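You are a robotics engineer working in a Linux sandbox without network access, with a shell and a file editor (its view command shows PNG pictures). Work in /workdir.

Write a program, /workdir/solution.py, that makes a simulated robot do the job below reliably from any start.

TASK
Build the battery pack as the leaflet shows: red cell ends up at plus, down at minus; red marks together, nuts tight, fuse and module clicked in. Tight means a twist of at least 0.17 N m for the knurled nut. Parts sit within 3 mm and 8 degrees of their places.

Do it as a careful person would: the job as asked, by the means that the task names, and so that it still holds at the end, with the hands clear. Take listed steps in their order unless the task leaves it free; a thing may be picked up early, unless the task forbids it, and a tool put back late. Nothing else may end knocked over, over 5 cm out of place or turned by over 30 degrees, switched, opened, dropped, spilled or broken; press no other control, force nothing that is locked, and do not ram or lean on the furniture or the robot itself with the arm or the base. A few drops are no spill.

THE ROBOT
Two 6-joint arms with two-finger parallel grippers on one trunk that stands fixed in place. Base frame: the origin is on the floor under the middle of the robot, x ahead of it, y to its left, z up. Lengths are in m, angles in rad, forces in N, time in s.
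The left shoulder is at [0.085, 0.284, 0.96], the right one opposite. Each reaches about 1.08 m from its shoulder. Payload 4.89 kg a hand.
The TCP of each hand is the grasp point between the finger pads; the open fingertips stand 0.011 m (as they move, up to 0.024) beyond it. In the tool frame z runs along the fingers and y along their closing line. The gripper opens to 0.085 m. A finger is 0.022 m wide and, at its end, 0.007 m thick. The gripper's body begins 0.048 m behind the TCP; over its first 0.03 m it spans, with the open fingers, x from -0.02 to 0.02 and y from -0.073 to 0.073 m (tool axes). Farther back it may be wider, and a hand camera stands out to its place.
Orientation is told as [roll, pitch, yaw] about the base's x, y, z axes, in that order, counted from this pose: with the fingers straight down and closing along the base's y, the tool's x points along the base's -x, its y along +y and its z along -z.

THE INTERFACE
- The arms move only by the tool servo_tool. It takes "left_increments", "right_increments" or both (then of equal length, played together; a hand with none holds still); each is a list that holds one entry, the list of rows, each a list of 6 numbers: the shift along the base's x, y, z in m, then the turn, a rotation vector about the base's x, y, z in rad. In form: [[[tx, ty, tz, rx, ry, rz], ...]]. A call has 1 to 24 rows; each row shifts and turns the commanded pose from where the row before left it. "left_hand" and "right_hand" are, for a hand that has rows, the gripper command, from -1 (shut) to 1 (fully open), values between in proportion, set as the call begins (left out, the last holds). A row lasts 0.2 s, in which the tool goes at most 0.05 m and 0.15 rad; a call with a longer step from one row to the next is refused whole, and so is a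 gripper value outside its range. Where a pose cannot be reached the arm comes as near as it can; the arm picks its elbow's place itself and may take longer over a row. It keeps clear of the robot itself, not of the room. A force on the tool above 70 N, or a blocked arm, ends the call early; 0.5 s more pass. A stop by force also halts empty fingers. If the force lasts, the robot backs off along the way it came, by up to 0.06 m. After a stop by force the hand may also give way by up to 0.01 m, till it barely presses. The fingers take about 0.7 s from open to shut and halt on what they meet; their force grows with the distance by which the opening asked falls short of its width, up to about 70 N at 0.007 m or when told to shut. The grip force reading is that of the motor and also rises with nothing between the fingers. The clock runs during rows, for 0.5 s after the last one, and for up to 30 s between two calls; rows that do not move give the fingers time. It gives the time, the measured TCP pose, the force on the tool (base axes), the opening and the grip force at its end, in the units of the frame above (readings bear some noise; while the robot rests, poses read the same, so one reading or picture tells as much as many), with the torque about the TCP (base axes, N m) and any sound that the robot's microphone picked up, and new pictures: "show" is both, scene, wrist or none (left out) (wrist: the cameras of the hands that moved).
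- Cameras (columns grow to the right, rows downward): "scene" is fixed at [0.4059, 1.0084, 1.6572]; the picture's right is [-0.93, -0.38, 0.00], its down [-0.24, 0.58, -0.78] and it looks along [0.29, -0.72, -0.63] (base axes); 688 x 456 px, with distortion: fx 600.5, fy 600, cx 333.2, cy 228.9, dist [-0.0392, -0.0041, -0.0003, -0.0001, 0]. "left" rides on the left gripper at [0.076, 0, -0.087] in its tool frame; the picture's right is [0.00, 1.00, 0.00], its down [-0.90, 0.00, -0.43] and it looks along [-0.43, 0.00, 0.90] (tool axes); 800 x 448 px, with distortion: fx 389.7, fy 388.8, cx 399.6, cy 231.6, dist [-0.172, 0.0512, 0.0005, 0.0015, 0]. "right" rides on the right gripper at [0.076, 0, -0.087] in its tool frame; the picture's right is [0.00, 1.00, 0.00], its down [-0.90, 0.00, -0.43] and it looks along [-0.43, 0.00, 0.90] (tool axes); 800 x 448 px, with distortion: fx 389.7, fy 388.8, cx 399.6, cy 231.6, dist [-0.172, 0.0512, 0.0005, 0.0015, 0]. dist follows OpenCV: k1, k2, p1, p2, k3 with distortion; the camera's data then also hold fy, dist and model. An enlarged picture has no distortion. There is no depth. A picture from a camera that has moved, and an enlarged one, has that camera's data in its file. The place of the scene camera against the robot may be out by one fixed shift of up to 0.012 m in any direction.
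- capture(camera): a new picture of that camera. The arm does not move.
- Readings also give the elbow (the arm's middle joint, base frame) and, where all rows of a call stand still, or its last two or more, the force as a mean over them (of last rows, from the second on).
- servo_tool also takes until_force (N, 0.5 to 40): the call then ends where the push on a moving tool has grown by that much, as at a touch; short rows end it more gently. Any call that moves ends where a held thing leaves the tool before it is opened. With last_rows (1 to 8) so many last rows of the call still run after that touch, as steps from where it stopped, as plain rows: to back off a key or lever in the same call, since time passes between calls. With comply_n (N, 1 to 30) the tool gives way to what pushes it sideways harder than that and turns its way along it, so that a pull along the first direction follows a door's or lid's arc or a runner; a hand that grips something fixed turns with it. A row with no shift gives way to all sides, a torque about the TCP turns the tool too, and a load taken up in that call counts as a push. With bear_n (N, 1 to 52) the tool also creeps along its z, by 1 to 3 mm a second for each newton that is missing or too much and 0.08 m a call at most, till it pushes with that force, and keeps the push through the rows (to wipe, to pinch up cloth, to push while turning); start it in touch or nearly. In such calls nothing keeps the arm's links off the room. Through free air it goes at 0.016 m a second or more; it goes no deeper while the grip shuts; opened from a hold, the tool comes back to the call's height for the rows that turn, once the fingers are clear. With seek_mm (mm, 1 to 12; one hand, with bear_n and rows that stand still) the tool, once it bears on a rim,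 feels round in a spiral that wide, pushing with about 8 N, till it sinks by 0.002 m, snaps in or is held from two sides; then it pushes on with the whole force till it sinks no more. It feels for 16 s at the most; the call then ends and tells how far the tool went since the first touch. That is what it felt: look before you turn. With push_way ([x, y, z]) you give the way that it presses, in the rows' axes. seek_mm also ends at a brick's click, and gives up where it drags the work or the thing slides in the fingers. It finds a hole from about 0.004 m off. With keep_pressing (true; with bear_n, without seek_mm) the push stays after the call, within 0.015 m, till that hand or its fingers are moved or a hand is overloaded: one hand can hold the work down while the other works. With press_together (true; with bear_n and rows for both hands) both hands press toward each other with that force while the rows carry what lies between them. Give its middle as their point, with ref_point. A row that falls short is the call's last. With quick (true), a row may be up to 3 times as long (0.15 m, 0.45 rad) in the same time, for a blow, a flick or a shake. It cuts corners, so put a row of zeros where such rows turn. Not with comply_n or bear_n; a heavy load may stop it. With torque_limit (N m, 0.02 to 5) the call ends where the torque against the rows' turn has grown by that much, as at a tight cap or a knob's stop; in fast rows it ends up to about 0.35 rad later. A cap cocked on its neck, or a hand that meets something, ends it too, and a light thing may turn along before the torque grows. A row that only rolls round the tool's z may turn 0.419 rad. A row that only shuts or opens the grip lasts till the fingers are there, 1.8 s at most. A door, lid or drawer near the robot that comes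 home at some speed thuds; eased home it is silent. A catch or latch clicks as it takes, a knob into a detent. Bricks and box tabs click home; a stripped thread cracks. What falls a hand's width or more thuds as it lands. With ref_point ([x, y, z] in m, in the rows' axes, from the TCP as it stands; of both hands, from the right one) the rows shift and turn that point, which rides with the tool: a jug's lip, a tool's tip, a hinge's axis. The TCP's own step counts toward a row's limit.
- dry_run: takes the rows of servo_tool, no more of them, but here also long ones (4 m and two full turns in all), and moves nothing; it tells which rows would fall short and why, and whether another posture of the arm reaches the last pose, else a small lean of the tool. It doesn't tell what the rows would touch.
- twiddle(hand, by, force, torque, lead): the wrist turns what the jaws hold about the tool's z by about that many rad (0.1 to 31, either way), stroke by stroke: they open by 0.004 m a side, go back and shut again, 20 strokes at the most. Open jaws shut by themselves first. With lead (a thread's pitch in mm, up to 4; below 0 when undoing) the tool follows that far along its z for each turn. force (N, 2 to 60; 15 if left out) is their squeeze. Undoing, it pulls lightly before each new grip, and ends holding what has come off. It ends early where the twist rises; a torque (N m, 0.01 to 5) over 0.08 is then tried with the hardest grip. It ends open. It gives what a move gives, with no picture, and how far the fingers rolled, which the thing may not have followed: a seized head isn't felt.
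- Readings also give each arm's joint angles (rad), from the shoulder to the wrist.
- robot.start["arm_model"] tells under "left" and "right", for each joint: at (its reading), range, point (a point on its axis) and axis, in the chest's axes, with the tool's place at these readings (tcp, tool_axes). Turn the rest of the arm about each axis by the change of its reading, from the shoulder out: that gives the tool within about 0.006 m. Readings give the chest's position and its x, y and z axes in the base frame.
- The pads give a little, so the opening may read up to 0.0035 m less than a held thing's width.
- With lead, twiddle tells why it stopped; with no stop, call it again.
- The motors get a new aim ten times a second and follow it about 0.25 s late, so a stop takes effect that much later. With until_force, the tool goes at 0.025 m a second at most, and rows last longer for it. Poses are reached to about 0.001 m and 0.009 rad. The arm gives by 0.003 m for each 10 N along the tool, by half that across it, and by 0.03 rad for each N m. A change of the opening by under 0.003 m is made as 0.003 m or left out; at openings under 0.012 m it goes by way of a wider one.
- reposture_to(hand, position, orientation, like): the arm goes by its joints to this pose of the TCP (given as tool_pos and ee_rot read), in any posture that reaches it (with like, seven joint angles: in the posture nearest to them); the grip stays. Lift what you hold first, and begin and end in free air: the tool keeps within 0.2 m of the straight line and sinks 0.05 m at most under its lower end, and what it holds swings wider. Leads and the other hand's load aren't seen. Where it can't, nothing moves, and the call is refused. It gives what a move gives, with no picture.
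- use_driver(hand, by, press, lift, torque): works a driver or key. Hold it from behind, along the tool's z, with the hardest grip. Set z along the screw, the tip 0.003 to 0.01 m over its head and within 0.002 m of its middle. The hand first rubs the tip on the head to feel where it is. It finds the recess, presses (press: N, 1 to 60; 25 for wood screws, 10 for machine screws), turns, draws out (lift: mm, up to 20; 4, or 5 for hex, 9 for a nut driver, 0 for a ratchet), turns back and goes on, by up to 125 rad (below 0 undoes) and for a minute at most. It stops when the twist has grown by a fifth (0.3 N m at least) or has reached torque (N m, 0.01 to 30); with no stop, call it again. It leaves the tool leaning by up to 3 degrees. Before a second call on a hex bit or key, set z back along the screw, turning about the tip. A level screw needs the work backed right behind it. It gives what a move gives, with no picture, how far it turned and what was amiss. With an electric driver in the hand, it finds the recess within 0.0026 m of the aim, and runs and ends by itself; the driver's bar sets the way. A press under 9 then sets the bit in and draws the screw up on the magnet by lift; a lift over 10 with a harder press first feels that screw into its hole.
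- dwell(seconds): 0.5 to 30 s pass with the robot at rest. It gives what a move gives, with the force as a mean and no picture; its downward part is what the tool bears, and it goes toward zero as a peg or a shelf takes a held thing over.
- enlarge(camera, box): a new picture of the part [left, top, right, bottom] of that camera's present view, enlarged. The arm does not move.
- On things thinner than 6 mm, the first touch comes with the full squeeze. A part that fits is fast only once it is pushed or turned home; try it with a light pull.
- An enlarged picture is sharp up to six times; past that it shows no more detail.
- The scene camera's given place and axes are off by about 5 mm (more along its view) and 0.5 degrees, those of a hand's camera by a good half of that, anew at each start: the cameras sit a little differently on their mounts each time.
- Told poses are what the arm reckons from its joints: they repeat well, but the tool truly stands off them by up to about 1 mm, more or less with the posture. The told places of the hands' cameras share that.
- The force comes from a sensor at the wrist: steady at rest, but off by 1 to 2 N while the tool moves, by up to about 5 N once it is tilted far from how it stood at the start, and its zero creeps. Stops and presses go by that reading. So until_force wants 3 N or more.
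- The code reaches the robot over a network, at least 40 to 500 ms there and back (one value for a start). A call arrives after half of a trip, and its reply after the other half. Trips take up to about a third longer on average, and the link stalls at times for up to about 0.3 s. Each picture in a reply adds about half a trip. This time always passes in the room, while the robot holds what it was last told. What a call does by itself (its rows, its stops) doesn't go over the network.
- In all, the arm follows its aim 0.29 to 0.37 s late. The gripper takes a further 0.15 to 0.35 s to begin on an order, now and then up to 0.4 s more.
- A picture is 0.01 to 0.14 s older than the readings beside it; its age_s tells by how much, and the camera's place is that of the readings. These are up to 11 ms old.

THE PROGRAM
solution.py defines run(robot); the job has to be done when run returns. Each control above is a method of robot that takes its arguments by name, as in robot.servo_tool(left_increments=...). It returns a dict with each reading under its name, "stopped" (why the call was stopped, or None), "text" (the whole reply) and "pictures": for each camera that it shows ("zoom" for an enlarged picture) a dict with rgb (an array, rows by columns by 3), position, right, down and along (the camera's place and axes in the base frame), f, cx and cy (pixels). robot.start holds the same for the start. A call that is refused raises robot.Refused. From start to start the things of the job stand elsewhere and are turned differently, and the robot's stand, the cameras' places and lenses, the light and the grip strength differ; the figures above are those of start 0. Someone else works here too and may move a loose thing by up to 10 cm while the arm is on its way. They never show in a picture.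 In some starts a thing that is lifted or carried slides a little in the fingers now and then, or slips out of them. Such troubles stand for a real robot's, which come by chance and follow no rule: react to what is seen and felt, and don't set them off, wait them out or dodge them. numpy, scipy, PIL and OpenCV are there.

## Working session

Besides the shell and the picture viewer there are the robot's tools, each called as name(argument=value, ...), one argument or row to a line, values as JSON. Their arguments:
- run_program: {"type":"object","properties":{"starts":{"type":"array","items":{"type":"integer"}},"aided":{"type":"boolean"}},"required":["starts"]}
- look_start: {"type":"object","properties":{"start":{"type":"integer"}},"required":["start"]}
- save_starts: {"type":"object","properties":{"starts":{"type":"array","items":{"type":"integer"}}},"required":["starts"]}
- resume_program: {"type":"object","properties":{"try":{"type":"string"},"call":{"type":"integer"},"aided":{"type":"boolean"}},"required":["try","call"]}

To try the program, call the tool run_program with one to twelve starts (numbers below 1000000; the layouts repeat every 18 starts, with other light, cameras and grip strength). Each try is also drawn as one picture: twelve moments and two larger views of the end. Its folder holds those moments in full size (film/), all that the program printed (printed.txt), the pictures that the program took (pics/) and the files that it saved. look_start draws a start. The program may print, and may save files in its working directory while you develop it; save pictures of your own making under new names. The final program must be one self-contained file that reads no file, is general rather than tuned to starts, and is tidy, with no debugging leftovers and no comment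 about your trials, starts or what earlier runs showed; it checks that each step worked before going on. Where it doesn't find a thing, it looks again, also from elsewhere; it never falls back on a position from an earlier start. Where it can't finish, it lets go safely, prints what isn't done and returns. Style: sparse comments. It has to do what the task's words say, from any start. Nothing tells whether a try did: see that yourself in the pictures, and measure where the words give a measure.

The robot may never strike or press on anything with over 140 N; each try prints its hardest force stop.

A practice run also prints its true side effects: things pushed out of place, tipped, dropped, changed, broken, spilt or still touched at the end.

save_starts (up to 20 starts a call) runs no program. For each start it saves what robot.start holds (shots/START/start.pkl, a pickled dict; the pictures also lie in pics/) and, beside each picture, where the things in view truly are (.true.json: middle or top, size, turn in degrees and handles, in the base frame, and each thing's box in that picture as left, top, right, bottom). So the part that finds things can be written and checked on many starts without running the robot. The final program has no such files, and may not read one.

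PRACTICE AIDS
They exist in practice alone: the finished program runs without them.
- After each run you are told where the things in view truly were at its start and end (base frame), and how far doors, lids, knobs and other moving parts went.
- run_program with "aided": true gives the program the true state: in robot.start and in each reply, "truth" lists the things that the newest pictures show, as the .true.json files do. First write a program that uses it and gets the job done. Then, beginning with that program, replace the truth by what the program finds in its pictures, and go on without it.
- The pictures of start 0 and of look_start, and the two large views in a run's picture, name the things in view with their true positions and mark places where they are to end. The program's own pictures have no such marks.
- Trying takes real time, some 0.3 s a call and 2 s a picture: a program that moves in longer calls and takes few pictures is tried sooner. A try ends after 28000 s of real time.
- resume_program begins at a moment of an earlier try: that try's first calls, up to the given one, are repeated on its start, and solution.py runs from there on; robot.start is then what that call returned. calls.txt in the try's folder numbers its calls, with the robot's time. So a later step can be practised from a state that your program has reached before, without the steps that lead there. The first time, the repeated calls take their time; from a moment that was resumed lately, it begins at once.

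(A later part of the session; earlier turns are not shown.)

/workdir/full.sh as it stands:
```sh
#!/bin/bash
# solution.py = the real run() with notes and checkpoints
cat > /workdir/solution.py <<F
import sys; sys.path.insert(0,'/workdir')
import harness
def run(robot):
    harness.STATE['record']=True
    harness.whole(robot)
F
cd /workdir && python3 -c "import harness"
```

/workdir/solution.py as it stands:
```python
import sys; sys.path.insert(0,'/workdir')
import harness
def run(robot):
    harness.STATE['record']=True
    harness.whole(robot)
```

View /workdir/runs/020_start4/film.png

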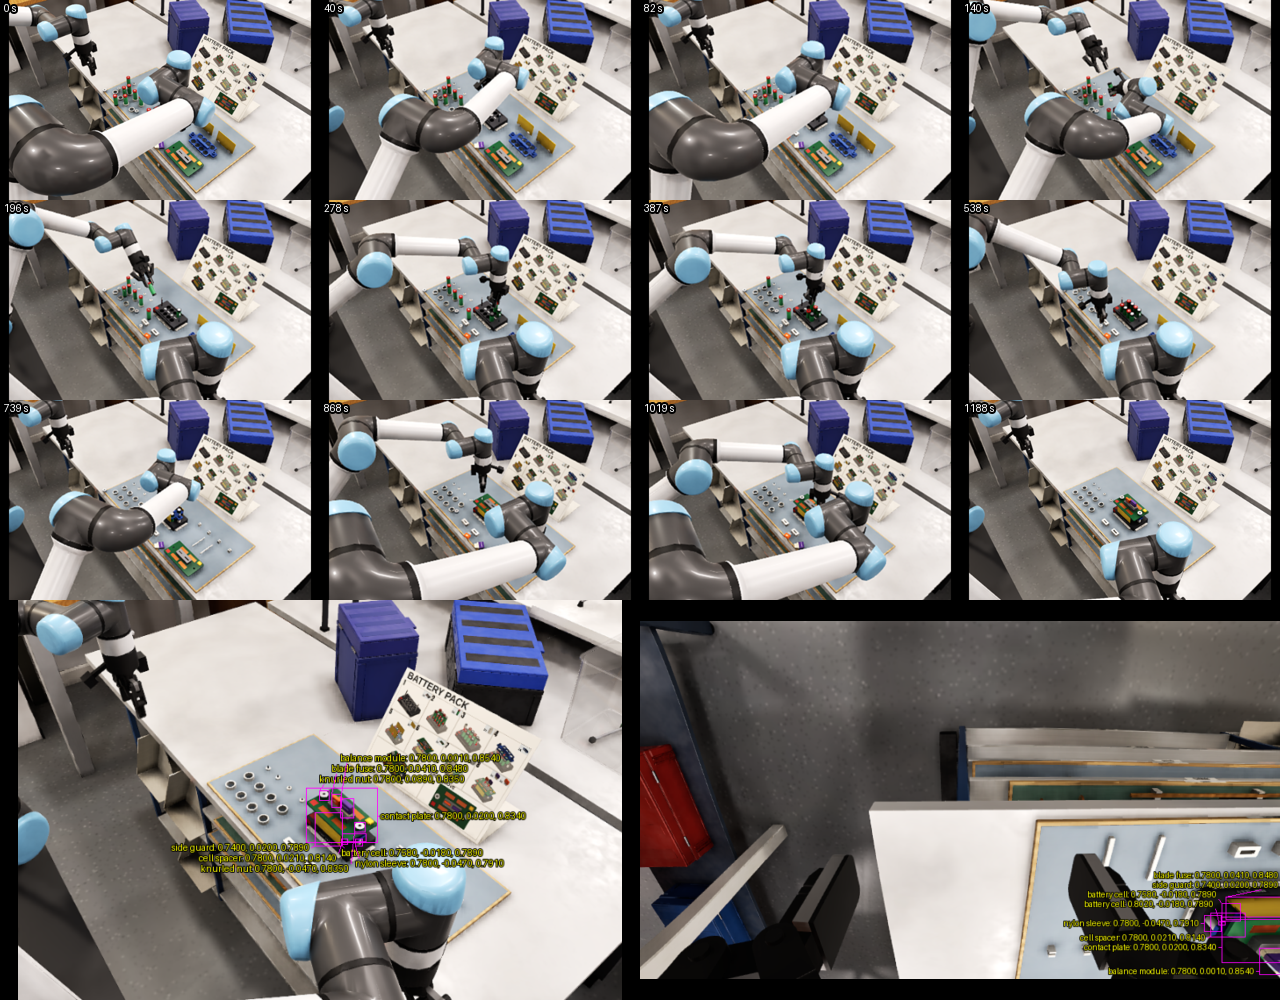

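```bash
cd /workdir; grep -h -E "TROUBLE|plan |survey|seated|SOUND|seek|touched|close |spot" runs/020_start4/printed.txt | cut -c1-200
```

```text
[52 87s] spot sleeve 0.67 0.6763,0.3418,0.7623/0/0
[52 87s] spot sleeve 0.69 0.6193,0.0458,0.7622/1/0
[52 87s] spot nut 0.78 0.6644,0.1506,0.7547/2/-0
[52 87s] spot nut 0.73 0.6118,0.3936,0.7550/1/-0
[52 87s] survey ((plate 0.6683,-0.2097,0.7567/0/0) (spacer 0.7860,-0.2094,0.7572/0/-180) (guard 0.8636,-0.2744,0.7834/1/180) (guard 0.8610,-0.1443,0.7874/1/0) (cell 0.7434,0.3460,0.7840/0/0) (cell 0.6
[52 87s] plan cell at x 22, y -39 0.6070,0.2606,0.7839/0/0 6.22 ((left 0 35 0.00) (right 90 0 0.00) (left 15 27 0.00)) False
[87 177s] seated 0.97 0.84 [ 0.   0.1 -0.5 -4.   0.2 -0. ]
[87 177s] plan cell at x -22, y -39 0.6503,0.2310,0.7843/0/0 6.19 ((left 0 35 0.00) (right 90 0 0.00) (left 0 27 0.00)) False
[122 253s] seated 0.88 0.74 [ 0.   0.1 -0.9 -3.  -0.6 -0.1]
[122 253s] plan cell at x 22, y -13 0.6793,0.2884,0.7839/0/0 0.27 ((left 0 35 0.00) (left 0 27 0.00)) False
[140 285s] seated 0.85 0.77 [-0.   0.   0.1 -3.2  0.3 -0. ]
[140 285s] plan cell at x -22, y -13 0.7103,0.2862,0.7842/0/0 0.20 ((left 0 35 0.00) (left 0 27 0.00)) False
[157 316s] seated 0.85 0.81 [-0.   0.   0.3 -2.6 -1.7 -0. ]
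[157 316s] plan cell at x 22, y 13 0.7103,0.2307,0.7840/0/0 6.24 ((left 0 35 0.00) (right 90 0 0.00) (left 0 27 0.00)) False
[194 396s] seated 0.92 0.76 [ 0.1  0.   0.3 -1.5  1.3  0. ]
[194 396s] plan cell at x -22, y 13 0.7434,0.3460,0.7840/0/0 6.20 ((left 0 35 0.00) (right 90 0 0.00) (left 0 27 0.00)) False
[227 467s] seated 0.91 0.76 [-0.   0.   0.3  0.  -1.4 -0. ]
[227 467s] plan cell at x 22, y 39 0.7106,0.1758,0.7839/0/0 0.23 ((left 0 35 0.00) (left 0 27 0.00)) False
[244 499s] seated 0.85 0.78 [ 0.   0.  -0.5 -2.5  1.6  0. ]
[244 499s] plan cell at x -22, y 39 0.6885,0.0755,0.7836/0/0 0.20 ((left 0 35 0.00) (left 0 27 0.00)) False
[262 530s] seated 0.86 0.82 [ 0.   0.   0.  -3.6  1.4  0. ]
[262 530s] plan sleeve at y 68 0.6193,0.0458,0.7622/0/0 0.17 ((left 0 29 0.00) (left 0 21 0.00)) False
[277 558s] seated 0.82 0.82 [-0.   0.   0.8  0.3  2.6  0. ]
[277 558s] plan sleeve at y -68 0.6763,0.3418,0.7623/0/0 0.58 ((left 15 29 0.00) (left 15 21 0.00)) False
[295 589s] seated 0.70 0.70 [-0.  -0.  -0.5  1.  -0.9  0. ]
[295 589s] plan spacer 0.7860,-0.2094,0.7572/0/-180 1.63 ((right 15 85 0.00) (right 15 80 0.00)) False
[314 626s] seated 0.66 0.65 [ 0.   0.2  0.7 -1.4  0.4  7. ]
[314 626s] plan guard at x 40 0.8636,-0.2744,0.7834/1/180 1.30 ((right 15 17 0.00) (right 15 9 12.60)) False
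[320 637s] TROUBLE putting in the guard at x 40 the right arm was stopped: stopped in row 3 (right hand): the held thing left the tool; the commanded pose is now the measured one
[343 666s] spot nut 0.73 0.6119,0.3934,0.7548/1/0
[343 666s] spot nut 0.74 0.6640,0.1506,0.7547/1/0
[343 666s] survey ((plate 0.6689,-0.2096,0.7567/0/0) (guard 0.8620,-0.1446,0.7855/1/-0) (guard 0.8577,-0.2747,0.7828/1/-179) (fuse 0.6052,-0.0134,0.7537/90/15) (module 0.6174,-0.0850,0.7545/90/-30) (n
[343 666s] plan guard at x 40 0.8620,-0.1446,0.7855/1/-0 1.28 ((right 15 17 0.00) (right 15 9 12.60)) False
[361 700s] seated 0.98 0.64 [-0.1 -0.  -1.6  3.2 -5.7 -0.9]
[367 712s] plan guard at x -40 0.8577,-0.2747,0.7828/1/-179 1.19 ((right 0 17 0.00) (right 0 9 13.70)) False
[386 748s] seated 0.91 0.70 [ 0.1 -0.1 -2.3  7.4 11.   0.7]
[392 760s] plan contact plate 0.6689,-0.2096,0.7567/0/0 0.32 ((right 0 42 0.00) (right 0 34 0.00)) False
[409 789s] seated 0.19 0.35 [  0.1  -0.    3.4 -20.7  -0.2   2.6]
[413 796s] seated 0.73 0.81 [-0.1 -0.1 -0.8 -9.4 -3.   2. ]
[413 796s] plan nut at y 68 0.6119,0.3934,0.7548/0/0 0.16 ((left 0 37 0.00) (left 0 29 0.00)) False
[421 814s] TROUBLE putting in the nut at y 68 the left arm was stopped: stopped in row 12 (left hand): the held thing left the tool; the commanded pose is now the measured one
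[426 822s] seated 0.08 0.08 [ 0.  -0.  -1.2  0.   0.   0. ]
[426 822s] seated 0.07 0.07 [ 0.  -0.   3.3  0.   0.2 -0. ]
[447 847s] spot nut 0.74 0.6643,0.1507,0.7548/1/-0
[447 847s] spot nut 0.76 0.7467,0.2251,0.7551/1/0
[447 847s] survey ((fuse 0.6254,-0.0081,0.7537/90/-165) (module 0.6172,-0.0846,0.7552/90/-30) (nut 0.6643,0.1507,0.7548/0/0) (nut 0.7467,0.2251,0.7551/0/0))
[447 847s] plan nut at y 68 0.7467,0.2251,0.7551/0/0 0.18 ((left 0 37 0.00) (left 0 29 0.00)) False
[482 970s] seated 0.66 0.66 [-0.   0.  -1.6 -0.2 -0.  -0. ]
[482 970s] plan nut at y -68 0.6643,0.1507,0.7548/0/0 0.64 ((left 0 37 0.00) (left 0 29 5.60)) False
[517 1083s] seated 0.37 0.37 [ 0.   0.  -1.2 -0.2 -0.1 -0. ]
[517 1083s] plan fuse 0.6254,-0.0081,0.7537/90/-165 1.29 ((left 30 43 0.00) (left 30 35 1.60)) False
[538 1125s] seated 0.72 0.41 [-0.  -0.1  1.9  1.7 -0.2  0.2]
[542 1135s] SOUND {'heard': 'snap'}
[544 1140s] plan module 0.6172,-0.0846,0.7552/90/-30 1.40 ((right 30 48 0.00) (right 30 40 4.90)) False
[561 1174s] SOUND {'heard': 'snap'}
[565 1181s] seated 0.95 0.75 [ 0.   0.1  0.2 -6.6 -0.4 -0. ]
```

```bash
cd /workdir; grep -h -E "TROUBLE|plan |survey|seated|SOUND|seek|touched|close |spot" runs/021_start16/printed.txt | cut -c1-200 | head -70
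```

```text
[52 97s] spot sleeve 0.68 0.7107,0.1407,0.7631/0/-0
[52 97s] spot sleeve 0.67 0.7487,0.0764,0.7629/0/0
[52 97s] spot nut 0.75 0.7137,0.0996,0.7555/1/-0
[52 97s] spot nut 0.59 0.8947,0.4603,0.7509/23/91
[52 97s] spot sleeve 0.49 0.6762,0.6142,0.7485/90/-1
[52 97s] spot nut 0.43 0.6941,0.4382,0.7594/88/-1
[52 97s] spot nut 0.29 0.6823,-0.3433,0.7494/90/-0
[52 97s] spot sleeve 0.37 0.7241,-0.2940,0.7554/90/0
[52 97s] spot nut 0.43 0.6941,0.4364,0.7555/88/-1
[52 97s] spot sleeve 0.47 0.6760,0.5144,0.7513/89/-0
[56 127s] close nut 0.86 0.8947,0.4599,0.7535/35/90
[56 127s] survey ((plate 0.7678,-0.1589,0.7577/0/-0) (spacer 0.8848,-0.1589,0.7578/1/-0) (guard 0.9625,-0.2241,0.7839/1/-0) (guard 0.9620,-0.0939,0.7846/1/0) (cell 0.8395,0.3728,0.7861/0/0) (cell 0.76
[56 127s] plan cell at x 22, y -39 0.7593,0.4962,0.7510/90/91 5.01 ((left 90 35 0.00) (right 30 27 0.00)) False
[83 182s] seated 0.81 0.61 [-0.   0.  -0.2 -1.2  0.5 -0. ]
[83 182s] plan cell at x -22, y -39 0.7090,0.3460,0.7856/0/0 6.25 ((left 0 35 0.00) (right 90 0 0.00) (left 15 27 0.00)) False
[118 267s] seated 0.87 0.82 [ 0.   0.   0.7 -1.6 -2.3 -0. ]
[118 267s] plan cell at x 22, y -13 0.7636,0.3666,0.7857/0/0 0.85 ((left 15 35 0.00) (left 15 27 0.00)) False
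[136 317s] seek [-2.   0.3 21.6 -1.5  1.9  6.3]
[136 317s] TROUBLE putting in the cell at x 22, y -13 the cell does not go in
[145 336s] seated 0.08 0.00 [    0.     -0.     -0.6 -3141.      5.2     1.7]
[145 336s] seated 0.00 0.00 [    0.     -0.     -1.2 -3141.6     4.9     0.1]
[166 366s] spot sleeve 0.69 0.7490,0.0761,0.7628/0/0
[166 366s] spot sleeve 0.67 0.7107,0.1400,0.7632/1/0
[166 366s] spot nut 0.70 0.7136,0.0994,0.7553/2/0
[166 366s] spot nut 0.62 0.8941,0.4607,0.7509/24/91
[166 366s] spot nut 0.58 0.6843,0.5625,0.7555/93/1
[166 366s] spot sleeve 0.43 0.6972,0.4203,0.7457/91/90
[166 366s] spot nut 0.36 0.6968,0.4523,0.7655/91/1
[166 366s] spot nut 0.52 0.6843,0.5983,0.7524/93/-0
[166 366s] spot nut 0.33 0.6969,-0.3048,0.7653/91/1
[166 366s] spot nut 0.30 1.0655,0.4337,0.7529/42/-0
[170 396s] close nut 0.85 0.8947,0.4598,0.7533/35/90
[170 396s] survey ((plate 0.7680,-0.1591,0.7574/0/0) (spacer 0.8849,-0.1591,0.7581/1/0) (guard 0.9599,-0.2244,0.7880/1/1) (guard 0.9616,-0.0944,0.7851/0/-0) (cell 0.9409,0.3138,0.7850/0/0) (cell 0.809
[170 396s] plan cell at x 22, y -13 0.7499,0.2262,0.7847/0/0 0.85 ((left 15 35 0.00) (left 15 27 0.00)) False
[188 433s] seated 0.79 0.81 [-0.   0.   0.5 -1.6 -4.4  0.1]
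[188 433s] plan cell at x -22, y -13 0.8096,0.4226,0.7851/0/0 0.42 ((left 15 35 0.00) (left 15 27 0.00)) False
[208 471s] seated 0.77 0.80 [ 0.   0.   1.  -1.   2.9  0.1]
[208 471s] plan cell at x 22, y 13 0.8097,0.2819,0.7856/0/0 6.60 ((left 0 35 0.00) (right 90 0 0.00) (left 15 27 0.00)) False
[243 551s] seated 0.76 0.76 [-0.1 -0.   0.3 -1.4 -6.2  0. ]
[243 551s] plan cell at x -22, y 13 0.8395,0.3728,0.7858/0/0 6.37 ((left 0 35 0.00) (right 90 0 0.00) (left 15 27 0.00)) False
[276 629s] seated 0.79 0.76 [ 0.   0.   0.6 -2.5  1.8  0.1]
[276 629s] plan cell at x 22, y 39 0.8327,0.2088,0.7852/0/0 0.57 ((left 15 35 0.00) (left 15 27 0.10)) False
[294 662s] seated 0.65 0.73 [-0.1  0.   0.9 -1.  -6.   0. ]
[294 662s] plan cell at x -22, y 39 0.9409,0.3138,0.7850/0/0 0.45 ((left 15 35 0.00) (left 15 27 0.10)) False
[311 695s] seated 0.83 0.81 [-0.1  0.   1.2 -2.7 -5.3  0.1]
[311 695s] plan sleeve at y 68 0.7107,0.1400,0.7632/0/0 0.30 ((left 0 29 0.00) (left 0 21 0.00)) False
[329 728s] seated 0.74 0.74 [0.  0.  0.4 0.4 2.1 0. ]
[329 728s] plan sleeve at y -68 0.7490,0.0761,0.7628/0/0 0.53 ((right 15 29 0.00) (right 15 21 0.00)) False
[347 767s] seated 0.71 0.71 [ 0.1 -0.   1.  -0.6  0.7 -0. ]
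[347 767s] plan spacer 0.8849,-0.1591,0.7581/1/0 2.89 ((right 30 26 0.00) (right 30 18 11.60)) False
[364 797s] seated 0.68 0.73 [-0.1 -0.   0.6  3.9  0.7 -0.9]
[364 797s] plan guard at x 40 0.9616,-0.0944,0.7851/0/-0 4.31 ((right 45 17 0.00) (right 45 9 12.60)) False
[381 830s] seated 1.00 1.00 [-0.   0.  -0.9 -2.8 -3.2  0.9]
[388 849s] plan guard at x -40 0.9599,-0.2244,0.7880/1/1 2.64 ((right 15 17 0.00) (right 15 9 12.60)) False
[406 885s] seated 0.84 0.61 [ 0.1 -0.  -1.2  7.6 14.8  0.6]
[412 900s] plan contact plate 0.7680,-0.1591,0.7574/0/0 0.67 ((left -15 42 0.00) (left -15 34 0.00)) False
[429 940s] seek [  0.1  -2.8   0.5 -36.3  -7.4  -4.2]
[432 944s] seated 0.98 0.82 [ 0.3  0.   0.6  1.   0.  -7. ]
[432 944s] plan nut at y 68 0.7136,0.0994,0.7553/0/0 0.34 ((left 0 37 0.00) (left 0 29 0.00)) False
[465 1060s] seated 0.66 0.66 [ 0.   0.  -1.2 -0.3  0.2 -0. ]
[465 1060s] plan nut at y -68 0.8947,0.4598,0.7533/35/90 10.31 ((left 30 37 0.00) (left 30 37 0.00)) 0.7399,0.1714,0.7559/0/0
[478 1089s] plan nut at y -68 0.7406,0.1719,0.7563/0/-15 1.68 ((left 0 37 0.00) (left 0 29 4.20)) False
[513 1209s] seated 0.48 0.48 [ 0.  -0.  -0.7  0.1 -0.2 -0. ]
[513 1209s] TROUBLE putting in the fuse no fuse can be brought to its place
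[535 1239s] survey ((fuse 0.8793,0.3610,0.7557/90/49) (module 0.8774,-0.2805,0.7554/90/112))
[535 1239s] TROUBLE putting in the fuse no fuse can be brought to its place
[557 1273s] survey ((fuse 0.8784,0.3605,0.7585/90/48) (module 0.8770,-0.2805,0.7554/90/111))
[557 1273s] TROUBLE putting in the fuse no fuse can be brought to its place
[579 1306s] survey ((fuse 0.8789,0.3608,0.7561/90/49) (module 0.8771,-0.2804,0.7554/90/111))
[579 1306s] TROUBLE putting in the fuse no fuse can be brought to its place
```

```bash
cd /workdir; grep -E "^\[(11[89]|12[0-9]|13[0-9]|14[0-5]) " runs/021_start16/printed.txt | cut -c1-220; echo; grep -E "^\[(41[2-9]|42[0-9]|43[0-2]) " runs/021_start16/printed.txt | cut -c1-220; cat lab.py sf.py; ls runs/021_start16
```

```text
[118 267s] pack 0.91 [ 0.7  0.   0.2  0.1 -0.  -0.7]
[118 267s] seated 0.87 0.82 [ 0.   0.   0.7 -1.6 -2.3 -0. ]
[118 267s] CHECKPOINT cell at x -22, y -39
[118 267s] plan cell at x 22, y -13 0.7636,0.3666,0.7857/0/0 0.85 ((left 15 35 0.00) (left 15 27 0.00)) False
[120 272s] confirm cell 0.81 [ 0.4 -0.4  0.1  5.1  0.8  0.1]
[123 279s] closed 21.10 31.6 [-0.1 -0.3  0.9]
[126 285s]   steady 0.38 [ 0.4 -0.8  0.1  0.9  0.6 -0.2] slid 0.48 [ -3.1  -0.4   1.9   1.8 -81.7  -0.4]
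[126 285s] pack 0.79 [ 0.1 -0.2  0.1  0.   0.   0.9]
[129 290s]   steady 0.49 [ 0.4 -0.   0.1  1.3 -1.5 -0.2] slid 0.49 [ 0.4 -0.   0.1  1.3 -1.4 -0.2]
[129 290s] pack 0.85 [-0.  -0.5  0.2  0.1  0.   1.6]
[131 294s] aligned [ 0.2  0.3  0.2  1.5  0.1 -4.6]
[132 296s] sunk 0.00 [-0.5 -0.8 22.2 -3.5 -0.1  5.6] [-0.9  0.2  0.4] [-1.  -0.8  0.2]
[133 297s]   bear 10 [-0.1  0.  -0.1  2.  -2.   0.4] [-1.9  0.2  8.4] None 
[134 298s]   bear 4 [0.1 0.  0.  0.  0.  0. ] [-1.2  0.2  4. ] None 
[135 316s]   bear 8 [-1.8  0.8 -0.5 -9.  -0.  -8. ] [-1.1 -3.7  9.3] None 
[136 317s]   bear 4 [0.3 0.3 0.  9.  4.  8.3] [-1.  -1.8  4.5] None 
[136 317s] seek [-2.   0.3 21.6 -1.5  1.9  6.3]
[136 317s] TROUBLE putting in the cell at x 22, y -13 the cell does not go in
[145 336s] pack 0.90 [ 0.6  0.8  0.  -0.   0.   0.3]
[145 336s] seated 0.08 0.00 [    0.     -0.     -0.6 -3141.      5.2     1.7]
[145 336s] pack 0.81 [ 0.1  0.9  0.  -0.  -0.   0.4]
[145 336s] seated 0.00 0.00 [    0.     -0.     -1.2 -3141.6     4.9     0.1]

[412 900s] CHECKPOINT guard at x -40
[412 900s] plan contact plate 0.7680,-0.1591,0.7574/0/0 0.67 ((left -15 42 0.00) (left -15 34 0.00)) False
[415 910s] confirm plate 0.95 [-0.2 -0.6  0.7 -3.5 -0.4 -1.3]
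[418 918s] closed 27.90 31.8 [-0.2  0.3  1.4]
[421 922s]   steady 0.96 [-0.1 -0.4 -0.4  1.7  4.2  1.5] slid 0.98 [ 0.  -0.4 -0.5  2.5  6.5  2.1]
[421 922s] pack 0.58 [ 0.5  1.8  0.   0.   0.  -0. ]
[425 930s]   steady 0.94 [ 0.3 -0.  -0.1  1.   5.4  0.8] slid 0.96 [ 0.3 -0.  -0.1  1.1  4.9  0.8]
[425 930s] pack 0.87 [ 0.   3.1  0.   0.   0.  -0.1]
[426 933s] aligned [ 0.3 -0.1 -0.2  0.2 -2.9  2.3]
[427 935s] sunk 0.00 [ 0.1  0.  12.4  3.8  1.  -1.7] [-0.7 -0.5  1.6] [ 1.1 -1.   0.6]
[428 936s]   bear 10 [ 0.1  0.   0.  -2.   1.9  1.5] [-1.8 -1.3  7.8] None 
[429 940s]   bear 8 [ -0.1  -2.8 -11.9 -38.1 -10.3  -3.9] [-0.6 -0.5  1.1] None it sank and bears again, or is held from two sides; the comm
[429 940s] seek [  0.1  -2.8   0.5 -36.3  -7.4  -4.2]
[432 944s] pack 0.00 [-1.8 -1.8  0.   0.   0.   0. ]
[432 944s] seated 0.98 0.82 [ 0.3  0.   0.6  1.   0.  -7. ]
[432 944s] CHECKPOINT contact plate
[432 944s] plan nut at y 68 0.7136,0.0994,0.7553/0/0 0.34 ((left 0 37 0.00) (left 0 29 0.00)) False
import pickle, glob, json, sys, time
from harness import *
from PIL import Image
from scipy.optimize import least_squares
np.set_printoptions(precision=4,suppress=True,linewidth=200)
def draw(view, items, scale=1):
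    im=cv2.resize(view.rgb,None,fx=scale,fy=scale,interpolation=cv2.INTER_CUBIC)
    for pieces,pose in items:
        pts,n,i=outline(pieces,pose,view)
        if len(pts):
            for u,v in (view.project(apply(pose,pts))+.5)*scale-.5:
                cv2.circle(im,(int(u*16),int(v*16)),16,(0,255,255),-1,cv2.LINE_AA,4)
    return im
def sheet(ims,cols,path='/workdir/pics/a.png',width=None,rot=True):
    h,w=ims[0].shape[:2]
    if width: h=int(h*width/w); w=width
    ims=[cv2.resize(i[::-1,::-1] if rot else i,(w,h),interpolation=cv2.INTER_AREA) for i in ims]
    while len(ims)%cols: ims.append(ims[0]*0)
    Image.fromarray(np.vstack([np.hstack(ims[i:i+cols]) for i in range(0,len(ims),cols)])).save(path)
def bundle(build, dims, pose, hv, corr, free_cam=True, free_pose=(0,1,2,3,4,5), reaches=(5,4,3,2,1.5,1,.7,.5,.5)):
    """dims dict refined along with pose and camera corrections"""
    names=list(dims); hands=sorted({h for h,v in hv}) if free_cam else []
    for reach in reaches:
        pieces=build(**dims)
        for h,v in hv: v.pose=v.told@corr[h]
        found=[match(pieces,pose,v,reach*MM) for h,v in hv]
        # derivative of contour points wrt dims through nearest vertices
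        dP=[]
        for n in names:
            p2=build(**{**dims,n:dims[n]+1e-2}); row=[]
            for f in found:
                D=np.zeros_like(f[0])
                for i in np.unique(f[4]):
                    m=f[4]==i; V=pieces[i].points; dV=(p2[i].points-V)/1e-2
                    A=np.c_[V,np.ones(len(V))]; coef=np.linalg.lstsq(A,dV,rcond=1e-9)[0]
                    D[m]=np.c_[f[0][m],np.ones(m.sum())]@coef
                row.append(D)
            dP.append(row)
        fp=list(free_pose)
        def unpack(x):
            s=np.zeros(6); s[fp]=x[:len(fp)]*1e-3
            c={h:corr[h]@nudge(np.eye(4),x[len(fp)+6*i:len(fp)+6*i+6]*1e-3) for i,h in enumerate(hands)}
            return nudge(pose,s),{**corr,**c},x[len(fp)+6*len(hands):]
        def res(x):
            P,c,dd=unpack(x); o=[]
            for k,((h,v),f) in enumerate(zip(hv,found)):
                pts=f[0]+sum(d*dP[j][k] for j,d in enumerate(dd)) if len(dd) else f[0]
                o.append(misses(P,v,(pts,f[1],f[2]),v.told@c[h])*f[3]/MM)
            return np.concatenate(o+[x*0.02])
        r=least_squares(res,np.zeros(len(fp)+6*len(hands)+len(names)),loss='cauchy',f_scale=max(reach*.2,.12),max_nfev=15)
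        pose,corr,dd=unpack(r.x); dims={n:dims[n]+d for n,d in zip(names,dd)}
    for h,v in hv: v.pose=v.told@corr[h]
    print('median miss mm',np.median(np.abs(r.fun)).round(3),'pos',pose[:3,3],'rot',np.degrees(Rotation.from_matrix(pose[:3,:3]).as_rotvec()).round(2),{n:round(float(d),2) for n,d in dims.items()})
    return dims,pose,corr
def shape(build,dims,items,reaches=(1.5,1,.7,.5,.4,.4),prior=.3):
    """items: [(views,pose)] each with a free pose; dims shared"""
    names=list(dims); poses=[p for v,p in items]
    for reach in reaches:
        pieces=build(**dims); found=[[match(pieces,p,v,reach*MM) for v in vs] for (vs,_),p in zip(items,poses)]
        def deriv(n,f):
            p2=build(**{**dims,n:dims[n]+1e-2}); D=np.zeros_like(f[0])
            for i in np.unique(f[4]):
                m=f[4]==i; V=pieces[i].points; dV=(p2[i].points-V)/1e-2
                D[m]=np.c_[f[0][m],np.ones(m.sum())]@np.linalg.lstsq(np.c_[V,np.ones(len(V))],dV,rcond=1e-9)[0]
            return D
        dP=[[np.array([deriv(n,f) for n in names]) for f in fs] for fs in found]
        def res(x):
            o=[]
            for k,((vs,_),p) in enumerate(zip(items,poses)):
                P=nudge(p,x[len(names)+6*k:][:6]*1e-3*[1,1,1,20,20,20])
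                for v,f,D in zip(vs,found[k],dP[k]): o.append(misses(P,v,(f[0]+np.tensordot(x[:len(names)],D,1),f[1],f[2]))*f[3]/MM)
            return np.concatenate(o+[x*prior*.3])
        r=least_squares(res,np.zeros(len(names)+6*len(items)),loss='cauchy',f_scale=max(reach*.2,.08),max_nfev=12)
        dims={n:dims[n]+d for n,d in zip(names,r.x)}; poses=[nudge(p,r.x[len(names)+6*k:][:6]*1e-3*[1,1,1,20,20,20]) for k,p in enumerate(poses)]
    print('median',np.median(np.abs(r.fun)).round(3),{n:round(float(d),2) for n,d in dims.items()},[(between(a[1],p)/MM) for a,p in zip(items,poses)])
    return dims,poses
def load_view(path,arm,opening):
    """a picture of a run, as the arm would have made it: (view, tool pose)"""
    pic=json.load(open(path+'.json')); pic=pic.get('camera',pic) if isinstance(pic.get('camera'),dict) else pic
    pic['rgb']=np.array(Image.open(path+'.png').convert('RGB')); pic['position']=np.array(pic['position'])+arm.bias
    for k in('right','along','down'): pic[k]=np.array(pic[k])
    v=View(pic,arm.correction); tool=v.told@inverse(arm.mount); v.blockers=[(finger_pieces(opening*MM),tool)]
    return v,tool
"""sf.py [-r] files: overlay of recorded fits (-r: refit with present code)"""
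from lab import *
def crop(view,pieces,pose,size=400,pad=1.25,found=True):
    px=view.project(apply(pose,np.vstack([p.points for p in pieces]))); px=np.clip(px,0,view.size); c=(px.min(0)+px.max(0))/2; h=max((px.max(0)-px.min(0)).max()/2*pad,25)
    k=size/2/h; M=np.array([[k,0,size/2-k*c[0]],[0,k,size/2-k*c[1]]])
    im=cv2.warpAffine(view.rgb,M,(size,size),flags=cv2.INTER_CUBIC)
    im=(255*(im/255.)**.75).astype(np.uint8)
    f=match(pieces,pose,view,0.7*MM)
    if len(f[0]):
        ok=(np.abs(misses(pose,view,f))<max(.39*MM,1.04*view.pixel_size(pose[:3,3])))&(f[3]>.5)
        for (u,v),g in zip(view.project(apply(pose,f[0]))@M[:,:2].T+M[:,2],ok): cv2.circle(im,(int(u*16),int(v*16)),18,(0,255,255) if g else (255,0,255),-1,cv2.LINE_AA,4)
    return im
if __name__=='__main__':
    a=sys.argv[1:]; refit='-r' in a; ims=[]
    size=next((int(x[2:]) for x in a if x.startswith('-s')),400)
    for f in [x for x in a if x[0]!='-']:
        name,pieces,guess,views,spread,ar,k,(pose,q)=pickle.load(open(f,'rb'))
        if refit:
            pieces={**PARTS,'holder':HOLDER}[name].pieces if name!='other' else pieces
            pose,q=fit(pieces,guess,views,spread,*ar,**k)
        print(os.path.basename(f),round(q,2),between(guess,pose)/MM)
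        ims+=[crop(v,pieces,pose,size) for v in views]
    sheet(ims,min(len(ims),1600//size))
calls.txt
ck118.pkl
ck188.pkl
ck208.pkl
ck243.pkl
ck276.pkl
ck294.pkl
ck30.pkl
ck311.pkl
ck329.pkl
ck347.pkl
ck364.pkl
ck388.pkl
ck412.pkl
ck432.pkl
ck465.pkl
ck513.pkl
ck83.pkl
film
film.png
fits
pics
printed.txt
solution.py
```

```bash
cd /workdir; ls runs/021_start16/fits | grep -E "^0(12[0-9]|13[0-9]|42[0-9]|43[0-2])" | tr '\n' ' '; python3 sf.py -s400 runs/021_start16/fits/0126_0* runs/021_start16/fits/0126_1* runs/021_start16/fits/0129_0* runs/021_start16/fits/0129_9* runs/021_start16/fits/0421_9* runs/021_start16/fits/0425_9* runs/021_start16/fits/0432_0* runs/021_start16/fits/0432_1*
```

```text
0126_0_regard_cell.pkl 0126_1_regard_cell.pkl 0126_2_regard_cell.pkl 0126_3_regard_cell.pkl 0126_4_regard_cell.pkl 0126_5_regard_cell.pkl 0126_6_regard_cell.pkl 0126_7_regard_cell.pkl 0126_8_regard_cell.pkl 0126_9_locate_pack_holder.pkl 0129_0_regard_cell.pkl 0129_1_regard_cell.pkl 0129_2_regard_cell.pkl 0129_3_regard_cell.pkl 0129_4_regard_cell.pkl 0129_5_regard_cell.pkl 0129_6_regard_cell.pkl 0129_7_regard_cell.pkl 0129_8_regard_cell.pkl 0129_9_locate_pack_holder.pkl 0421_0_regard_plate.pkl 0421_1_regard_plate.pkl 0421_2_regard_plate.pkl 0421_3_regard_plate.pkl 0421_4_regard_plate.pkl 0421_5_regard_plate.pkl 0421_6_regard_plate.pkl 0421_7_regard_plate.pkl 0421_8_regard_plate.pkl 0421_9_locate_pack_holder.pkl 0425_0_regard_plate.pkl 0425_1_regard_plate.pkl 0425_2_regard_plate.pkl 0425_3_regard_plate.pkl 0425_4_regard_plate.pkl 0425_5_regard_plate.pkl 0425_6_regard_plate.pkl 0425_7_regard_plate.pkl 0425_8_regard_plate.pkl 0425_9_locate_pack_holder.pkl 0432_0_locate_pack_holder.pkl 0432_1_sighting_plate.pkl 0126_0_regard_cell.pkl 0.38 [-0.034   0.0262 -0.0661  0.5888  0.9122 -0.0154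]
0126_1_regard_cell.pkl 0.4 [ 0.0531 -0.0239  0.0449 -1.5016  1.5935  0.0028]
0129_0_regard_cell.pkl 0.49 [-0.0215 -0.0125 -0.0537 -1.4746  1.2891  0.0007]
0129_9_locate_pack_holder.pkl 0.85 [-0.0705  0.0966  0.1266  0.0541  0.0069  0.7206]
0421_9_locate_pack_holder.pkl 0.58 [ 0.0102 -0.0018  0.0059  0.0024  0.0007 -0.0114]
0425_9_locate_pack_holder.pkl 0.87 [ 0.0328 -0.0001  0.0021  0.0009  0.0009 -0.0459]
0432_0_locate_pack_holder.pkl 0.0 [0. 0. 0. 0. 0. 0.]
0432_1_sighting_plate.pkl 0.98 [ 0.345   0.0323  0.1963  0.9752  0.0473 -7.0164]
```

View /workdir/pics/a.png

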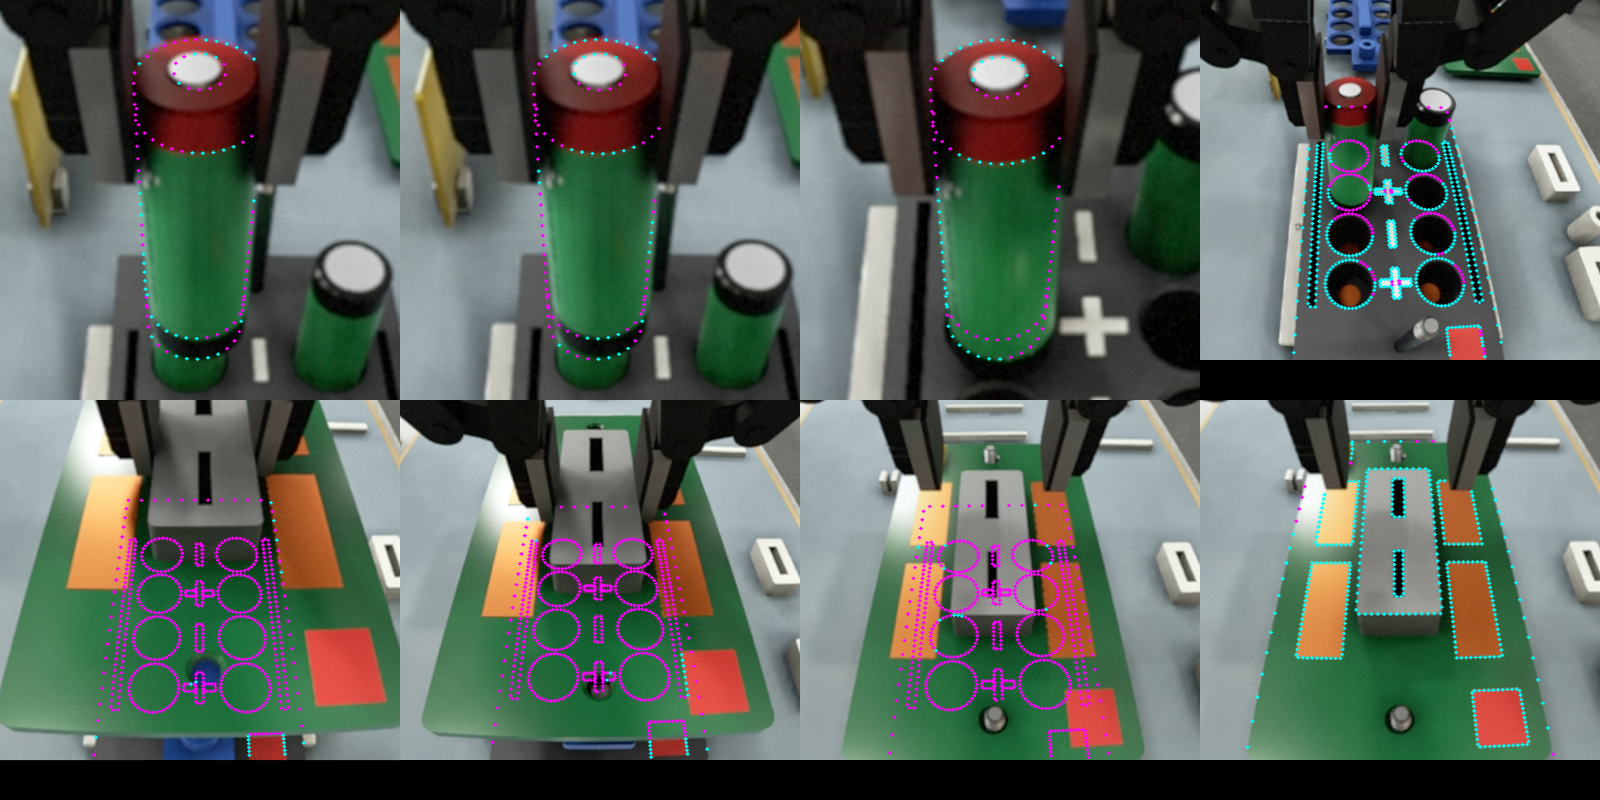

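```bash
cd /workdir; for r in 020_start4 021_start16; do echo $r; grep -h -E "steady|plan |sunk" runs/$r/printed.txt | sed -E 's/ +/ /g; s/plan (.*) [0-9.]+,[-0-9.]+,[0-9.]+\/[-0-9]+\/[-0-9]+ [0-9.]+ /plan \1 /' | cut -c1-130 | head -42; done
```

```text
020_start4
[52 87s] plan cell at x 22, y -39 ((left 0 35 0.00) (right 90 0 0.00) (left 15 27 0.00)) False
[77 162s] steady 0.85 [ 0.4 0.1 0.1 2.1 -3.8 -0.6] slid 0.84 [ 0.4 0.1 0.1 2. -3.8 -0.5]
[81 168s] steady 0.86 [-0. 0. 0. 0.1 1.1 -0. ] slid 0.85 [-0. 0. 0.1 0.1 1. -0. ]
[84 173s] sunk 0.00 [-0.3 0.4 0.7 3.1 -1.9 0.3] [-1.5 1.7 6.8] [-1. 0.2 -0.5]
[87 177s] plan cell at x -22, y -39 ((left 0 35 0.00) (right 90 0 0.00) (left 0 27 0.00)) False
[112 238s] steady 0.87 [ 0.3 -0.1 0.2 -1.7 -4.6 0.1] slid 0.89 [-0.4 -0.1 1.3 -1.9 0.8 0.1]
[116 244s] steady 0.84 [-0.4 0.3 0.1 -1.3 0.5 0. ] slid 0.85 [-0.4 0.3 0.1 -1.5 0.6 -0. ]
[119 250s] sunk 0.00 [-0.5 0.4 0.3 5. -2.1 3. ] [-1.7 1.1 6.8] [-0.8 0. 0. ]
[122 253s] plan cell at x 22, y -13 ((left 0 35 0.00) (left 0 27 0.00)) False
[130 270s] steady 0.65 [ 0.5 -0.8 0.2 0.2 4.2 -0. ] slid 0.71 [ 0.6 -0.5 0. 2.8 1.8 -0. ]
[134 276s] steady 0.68 [-0.3 0.4 0.1 2. 0.4 0. ] slid 0.70 [ 0.8 0.1 -1.6 2.2 -7.5 0. ]
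[137 282s] sunk 0.00 [-0.3 -0.2 -0.4 0.4 -4.7 1.7] [-1.4 1.4 5.6] [-1.5 0.1 0.2]
[140 285s] plan cell at x -22, y -13 ((left 0 35 0.00) (left 0 27 0.00)) False
[148 302s] steady 0.64 [ 0.4 -0.8 -0.1 1.5 -0.6 0. ] slid 0.66 [ 0.4 -0.4 0. 2.6 -4.4 -0.1]
[151 307s] steady 0.61 [-0. 0.1 -0.1 0.5 -1.2 0. ] slid 0.59 [ 0. 0.1 -0.1 0.4 -2. 0. ]
[154 313s] sunk 0.00 [-0.2 -0.1 0.2 -0.4 -2.3 0.2] [-2. 1.4 5.6] [-0.7 0.6 0.2]
[157 316s] plan cell at x 22, y 13 ((left 0 35 0.00) (right 90 0 0.00) (left 0 27 0.00)) False
[182 378s] steady 0.76 [ 0.3 -0.3 0. -1.9 -6.7 0. ] slid 0.81 [-0.6 -0.4 1.5 -1. -1.8 -0.1]
[186 384s] steady 0.82 [ 0. 0.1 0.1 -0.8 0.3 0.1] slid 0.82 [-0. 0.1 0.1 -0.9 0.2 0.1]
[189 390s] sunk 0.00 [ 0.2 0.2 22.4 -2.3 -3.3 -3. ] [-1.1 0.5 -0.4] [ 0. -0.7 0.1]
[191 392s] sunk 0.00 [-0. 0.3 1. -1.8 -5.2 -3. ] [-1.4 2.6 8. ] [ 0.4 0. -0.1]
[194 396s] plan cell at x -22, y 13 ((left 0 35 0.00) (right 90 0 0.00) (left 0 27 0.00)) False
[219 454s] steady 0.81 [ 0.6 -0.3 0. -1.2 -3.7 -0. ] slid 0.84 [-0.3 -0.1 1.4 -3.7 1.1 0.1]
[223 460s] steady 0.81 [-0.4 0. 0.1 -0.5 -2.3 0.1] slid 0.81 [-0.5 0. 0.1 -0.6 -2.2 0.1]
[224 464s] sunk 0.00 [ 0.1 0.3 1.6 -4.1 1.5 0.6] [-1.9 1.2 8.9] [0.1 0.9 0.2]
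[227 467s] plan cell at x 22, y 39 ((left 0 35 0.00) (left 0 27 0.00)) False
[235 483s] steady 0.74 [ 0.4 -0.8 -0. 2.2 -8.2 0. ] slid 0.63 [ 0.5 -0.5 0. 0.4 -4.6 0. ]
[239 490s] steady 0.68 [-0.3 0.1 0. 0.9 -1.3 0. ] slid 0.69 [-0.2 0.1 -0. 0.9 -1.7 -0. ]
[241 495s] sunk 0.00 [-0.1 -0. -0.3 2.5 1.9 -0.5] [-0.4 0. 5.1] [0.4 1.1 0.1]
[244 499s] plan cell at x -22, y 39 ((left 0 35 0.00) (left 0 27 0.00)) False
[252 514s] steady 0.65 [ 0.1 -0.3 0.1 0.5 1.2 0. ] slid 0.70 [ 1.7 -0.4 -2.9 -0.2 -11.6 -0. ]
[256 521s] steady 0.64 [-0.3 0. 0.1 0.5 4.1 0. ] slid 0.70 [ 0.7 0. -1.5 1.4 -4.4 0. ]
[259 527s] sunk 0.00 [ 0.3 0.2 -1. -6.3 1.9 8. ] [-2.5 1. 7. ] [-0.3 0.7 0.1]
[262 530s] plan sleeve at y 68 ((left 0 29 0.00) (left 0 21 0.00)) False
[270 546s] steady 0.85 [-0.4 0.4 0. 0.2 0.2 0. ] slid 0.87 [-0.3 0.4 0. 0.2 0.3 0. ]
[273 549s] steady 0.88 [ 0.4 0. -0.1 -0. 0.9 0. ] slid 0.89 [-0.6 -0. 1.4 -0.1 34. 0. ]
[274 555s] sunk 0.00 [-0. -0.2 0. 0.9 2.2 3. ] [-1.7 0.4 8.1] [ 0.5 1. -0.1]
[277 558s] plan sleeve at y -68 ((left 15 29 0.00) (left 15 21 0.00)) False
[285 574s] steady 0.66 [ 0.1 -0.4 0.2 -0.1 1.1 -0. ] slid 0.74 [-0.7 -0. 1.6 -0. 33.5 -0. ]
[289 578s] steady 0.69 [ 0.4 -0. 0.1 -0.3 1.3 -0.1] slid 0.72 [ 1.4 -0. -1.6 0. 0.4 0. ]
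[292 586s] sunk 0.00 [-0.2 0.3 0.2 -0.7 -3. -4.5] [-1.6 -0.1 9.6] [1.8 0.6 0.6]
[295 589s] plan spacer ((right 15 85 0.00) (right 15 80 0.00)) False
021_start16
[56 127s] plan cell at x 22, y -39 ((left 90 35 0.00) (right 30 27 0.00)) False
[73 166s] steady 0.83 [ 0.7 0.4 -0.2 0.7 3. -0.4] slid 0.83 [ 0.6 0.4 -0.1 0.7 3.3 -0.4]
[77 172s] steady 0.69 [-0.1 0. -0.2 0.2 0.6 -0.1] slid 0.70 [-1. -0. 1.3 -0.8 10.6 0.4]
[80 179s] sunk 0.00 [ 0.5 0.5 -0.1 -3.5 2.5 5.3] [-0.6 -0.4 5.4] [-0.2 0.6 -0.4]
[83 182s] plan cell at x -22, y -39 ((left 0 35 0.00) (right 90 0 0.00) (left 15 27 0.00)) False
[109 252s] steady 0.77 [-0. 0.3 -0.2 -1.7 -0.6 0.4] slid 0.81 [ 0.6 0.3 -1.5 0.4 -17.5 -0.2]
[112 256s] steady 0.78 [ 0.3 0.1 -0.2 1.5 2.6 -0.5] slid 0.80 [ 1. 0.3 -1.5 -0.3 -3.6 0.1]
[115 263s] sunk 0.00 [ 0.3 0.1 0.3 -1.8 -2.7 -6. ] [-2.3 0.1 5.9] [ 0.6 -0.1 0.3]
[118 267s] plan cell at x 22, y -13 ((left 15 35 0.00) (left 15 27 0.00)) False
[126 285s] steady 0.38 [ 0.4 -0.8 0.1 0.9 0.6 -0.2] slid 0.48 [ -3.1 -0.4 1.9 1.8 -81.7 -0.4]
[129 290s] steady 0.49 [ 0.4 -0. 0.1 1.3 -1.5 -0.2] slid 0.49 [ 0.4 -0. 0.1 1.3 -1.4 -0.2]
[132 296s] sunk 0.00 [-0.5 -0.8 22.2 -3.5 -0.1 5.6] [-0.9 0.2 0.4] [-1. -0.8 0.2]
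[170 396s] plan cell at x 22, y -13 ((left 15 35 0.00) (left 15 27 0.00)) False
[178 416s] steady 0.38 [ 0.4 -0.8 0. 0.2 -0.4 -0. ] slid 0.45 [-0.5 -0.4 1.1 1.2 37.3 -0.3]
[182 423s] steady 0.40 [-0.8 0.7 -0.1 -0.3 0.1 0.1] slid 0.54 [ 1.7 0.4 -2.9 2.5 -3.6 -0.7]
[185 430s] sunk 0.00 [ 0.2 0.6 1.9 1.7 -0.8 -5.3] [-2.5 1.5 8.8] [-0.3 0. 0.4]
[188 433s] plan cell at x -22, y -13 ((left 15 35 0.00) (left 15 27 0.00)) False
[196 452s] steady 0.48 [ 0.5 -0.8 0.2 1. 0.6 -0.2] slid 0.61 [ 1.6 -0.3 -1.4 1. -4.5 -0.2]
[200 459s] steady 0.58 [ 0.1 -0.7 0. 1.1 1.8 -0.4] slid 0.65 [ 0.1 -0.5 0. 3.4 -0.6 -0.9]
[203 464s] sunk 0.00 [ 0.2 0.2 22.2 -2.6 -1.2 -0.9] [-1.2 0.4 -0.5] [ 1.2 -1. 0.6]
[205 468s] sunk 0.00 [ 0.1 0.5 0.7 -5.6 -3.1 -2.4] [-3.4 0.5 7.6] [ 0.5 -0.7 0.7]
[208 471s] plan cell at x 22, y 13 ((left 0 35 0.00) (right 90 0 0.00) (left 15 27 0.00)) False
[233 534s] steady 0.83 [ 0.7 -0.1 -0.2 -2.3 -1.4 0.5] slid 0.85 [ 1.4 -0.1 -1.3 -1.4 -8.6 0.5]
[237 541s] steady 0.87 [-0.3 0.1 -0. 0.3 0.5 -0.2] slid 0.88 [-0.3 0.1 -0.1 0.5 1.2 -0.2]
[240 548s] sunk 0.00 [-0.3 0.4 0.7 -3.9 -0.6 1.1] [-2.2 0.7 5.8] [-0.4 -0.4 0.3]
[243 551s] plan cell at x -22, y 13 ((left 0 35 0.00) (right 90 0 0.00) (left 15 27 0.00)) False
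[268 614s] steady 0.78 [ 0.4 -0.4 -0.2 -0. -0.5 -0.1] slid 0.81 [ 1.1 -0.4 -1.4 0.3 -7.6 -0.2]
[272 622s] steady 0.84 [ 0. 0.1 -0.1 0.8 0.5 -0.3] slid 0.84 [ 0. 0.1 -0.1 0.9 0.8 -0.3]
[273 625s] sunk 0.00 [ 0.5 -0. 0.6 1.2 1.8 -2.9] [-2.5 0.3 7.9] [-0.6 -0.3 0.2]
[276 629s] plan cell at x 22, y 39 ((left 15 35 0.00) (left 15 27 0.10)) False
[284 646s] steady 0.52 [-0. -0.4 -0.1 1.8 1.8 -0.4] slid 0.54 [ 0.9 -0.4 -1.4 2.2 -3.7 -0.6]
[288 653s] steady 0.41 [ 0. -0.4 0. 1.2 1.6 -0.3] slid 0.53 [ 0.8 -0.4 -1.4 1.6 -3.5 -0.5]
[291 659s] sunk 0.09 [-0.2 0.2 1.3 -3.6 0.7 -0.5] [-1.5 0.6 3.5] [ 0. -1.4 0.6]
[294 662s] plan cell at x -22, y 39 ((left 15 35 0.00) (left 15 27 0.10)) False
[302 680s] steady 0.49 [ 0.1 -0.4 0. 0.6 1.9 -0.2] slid 0.76 [ 1.2 -0.4 -1.5 3.1 -4. -0.9]
[306 687s] steady 0.61 [ 0.1 -0.4 0.1 1.4 -2.3 -0.5] slid 0.62 [ 0.1 -0.5 0. 1.6 -1.8 -0.5]
[308 692s] sunk 0.09 [ 0.3 0.1 1.1 0.2 4.7 -1.9] [-0.5 0.7 3. ] [0. 0.2 0.1]
[311 695s] plan sleeve at y 68 ((left 0 29 0.00) (left 0 21 0.00)) False
[319 711s] steady 0.72 [-0.4 0.8 0. 0.7 1. -0. ] slid 0.61 [-1.3 0.4 1.5 0. 34.3 0. ]
[323 717s] steady 0.74 [ 0.4 0. 0. 1.1 0.1 -0. ] slid 0.77 [-1.7 0. 2.9 0.1 77.7 0. ]
[326 725s] sunk 0.00 [-0.1 -0.1 0. 3.6 -5.4 -2. ] [-0.7 0.1 5.5] [0.5 1. 0.1]
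[329 728s] plan sleeve at y -68 ((right 15 29 0.00) (right 15 21 0.00)) False
```

```bash
cd /workdir; python3 sf.py -s530 runs/021_start16/fits/0178_0* runs/021_start16/fits/0302_0* runs/021_start16/fits/0233_0* runs/020_start4/fits/0130_0* runs/020_start4/fits/0256_0* runs/020_start4/fits/0116_0*
```

```text
0178_0_regard_cell.pkl 0.38 [-0.0364  0.0189 -0.0268 -0.3924  0.2501 -0.0265]
0302_0_regard_cell.pkl 0.49 [-0.0001  0.07   -0.0668  1.8708  0.647   0.0492]
0233_0_regard_cell.pkl 0.83 [-0.1017 -0.0313  0.1824 -1.4384 -2.3707  0.0778]
0130_0_regard_cell.pkl 0.65 [-0.0362  0.1113 -0.1497  4.0372  1.2588  0.012 ]
0256_0_regard_cell.pkl 0.64 [-0.0364  0.1429 -0.1445  3.8688  1.5354  0.0041]
0116_0_regard_cell.pkl 0.84 [-0.051  -0.0596 -0.1269  1.3839 -0.2495 -0.0138]
```

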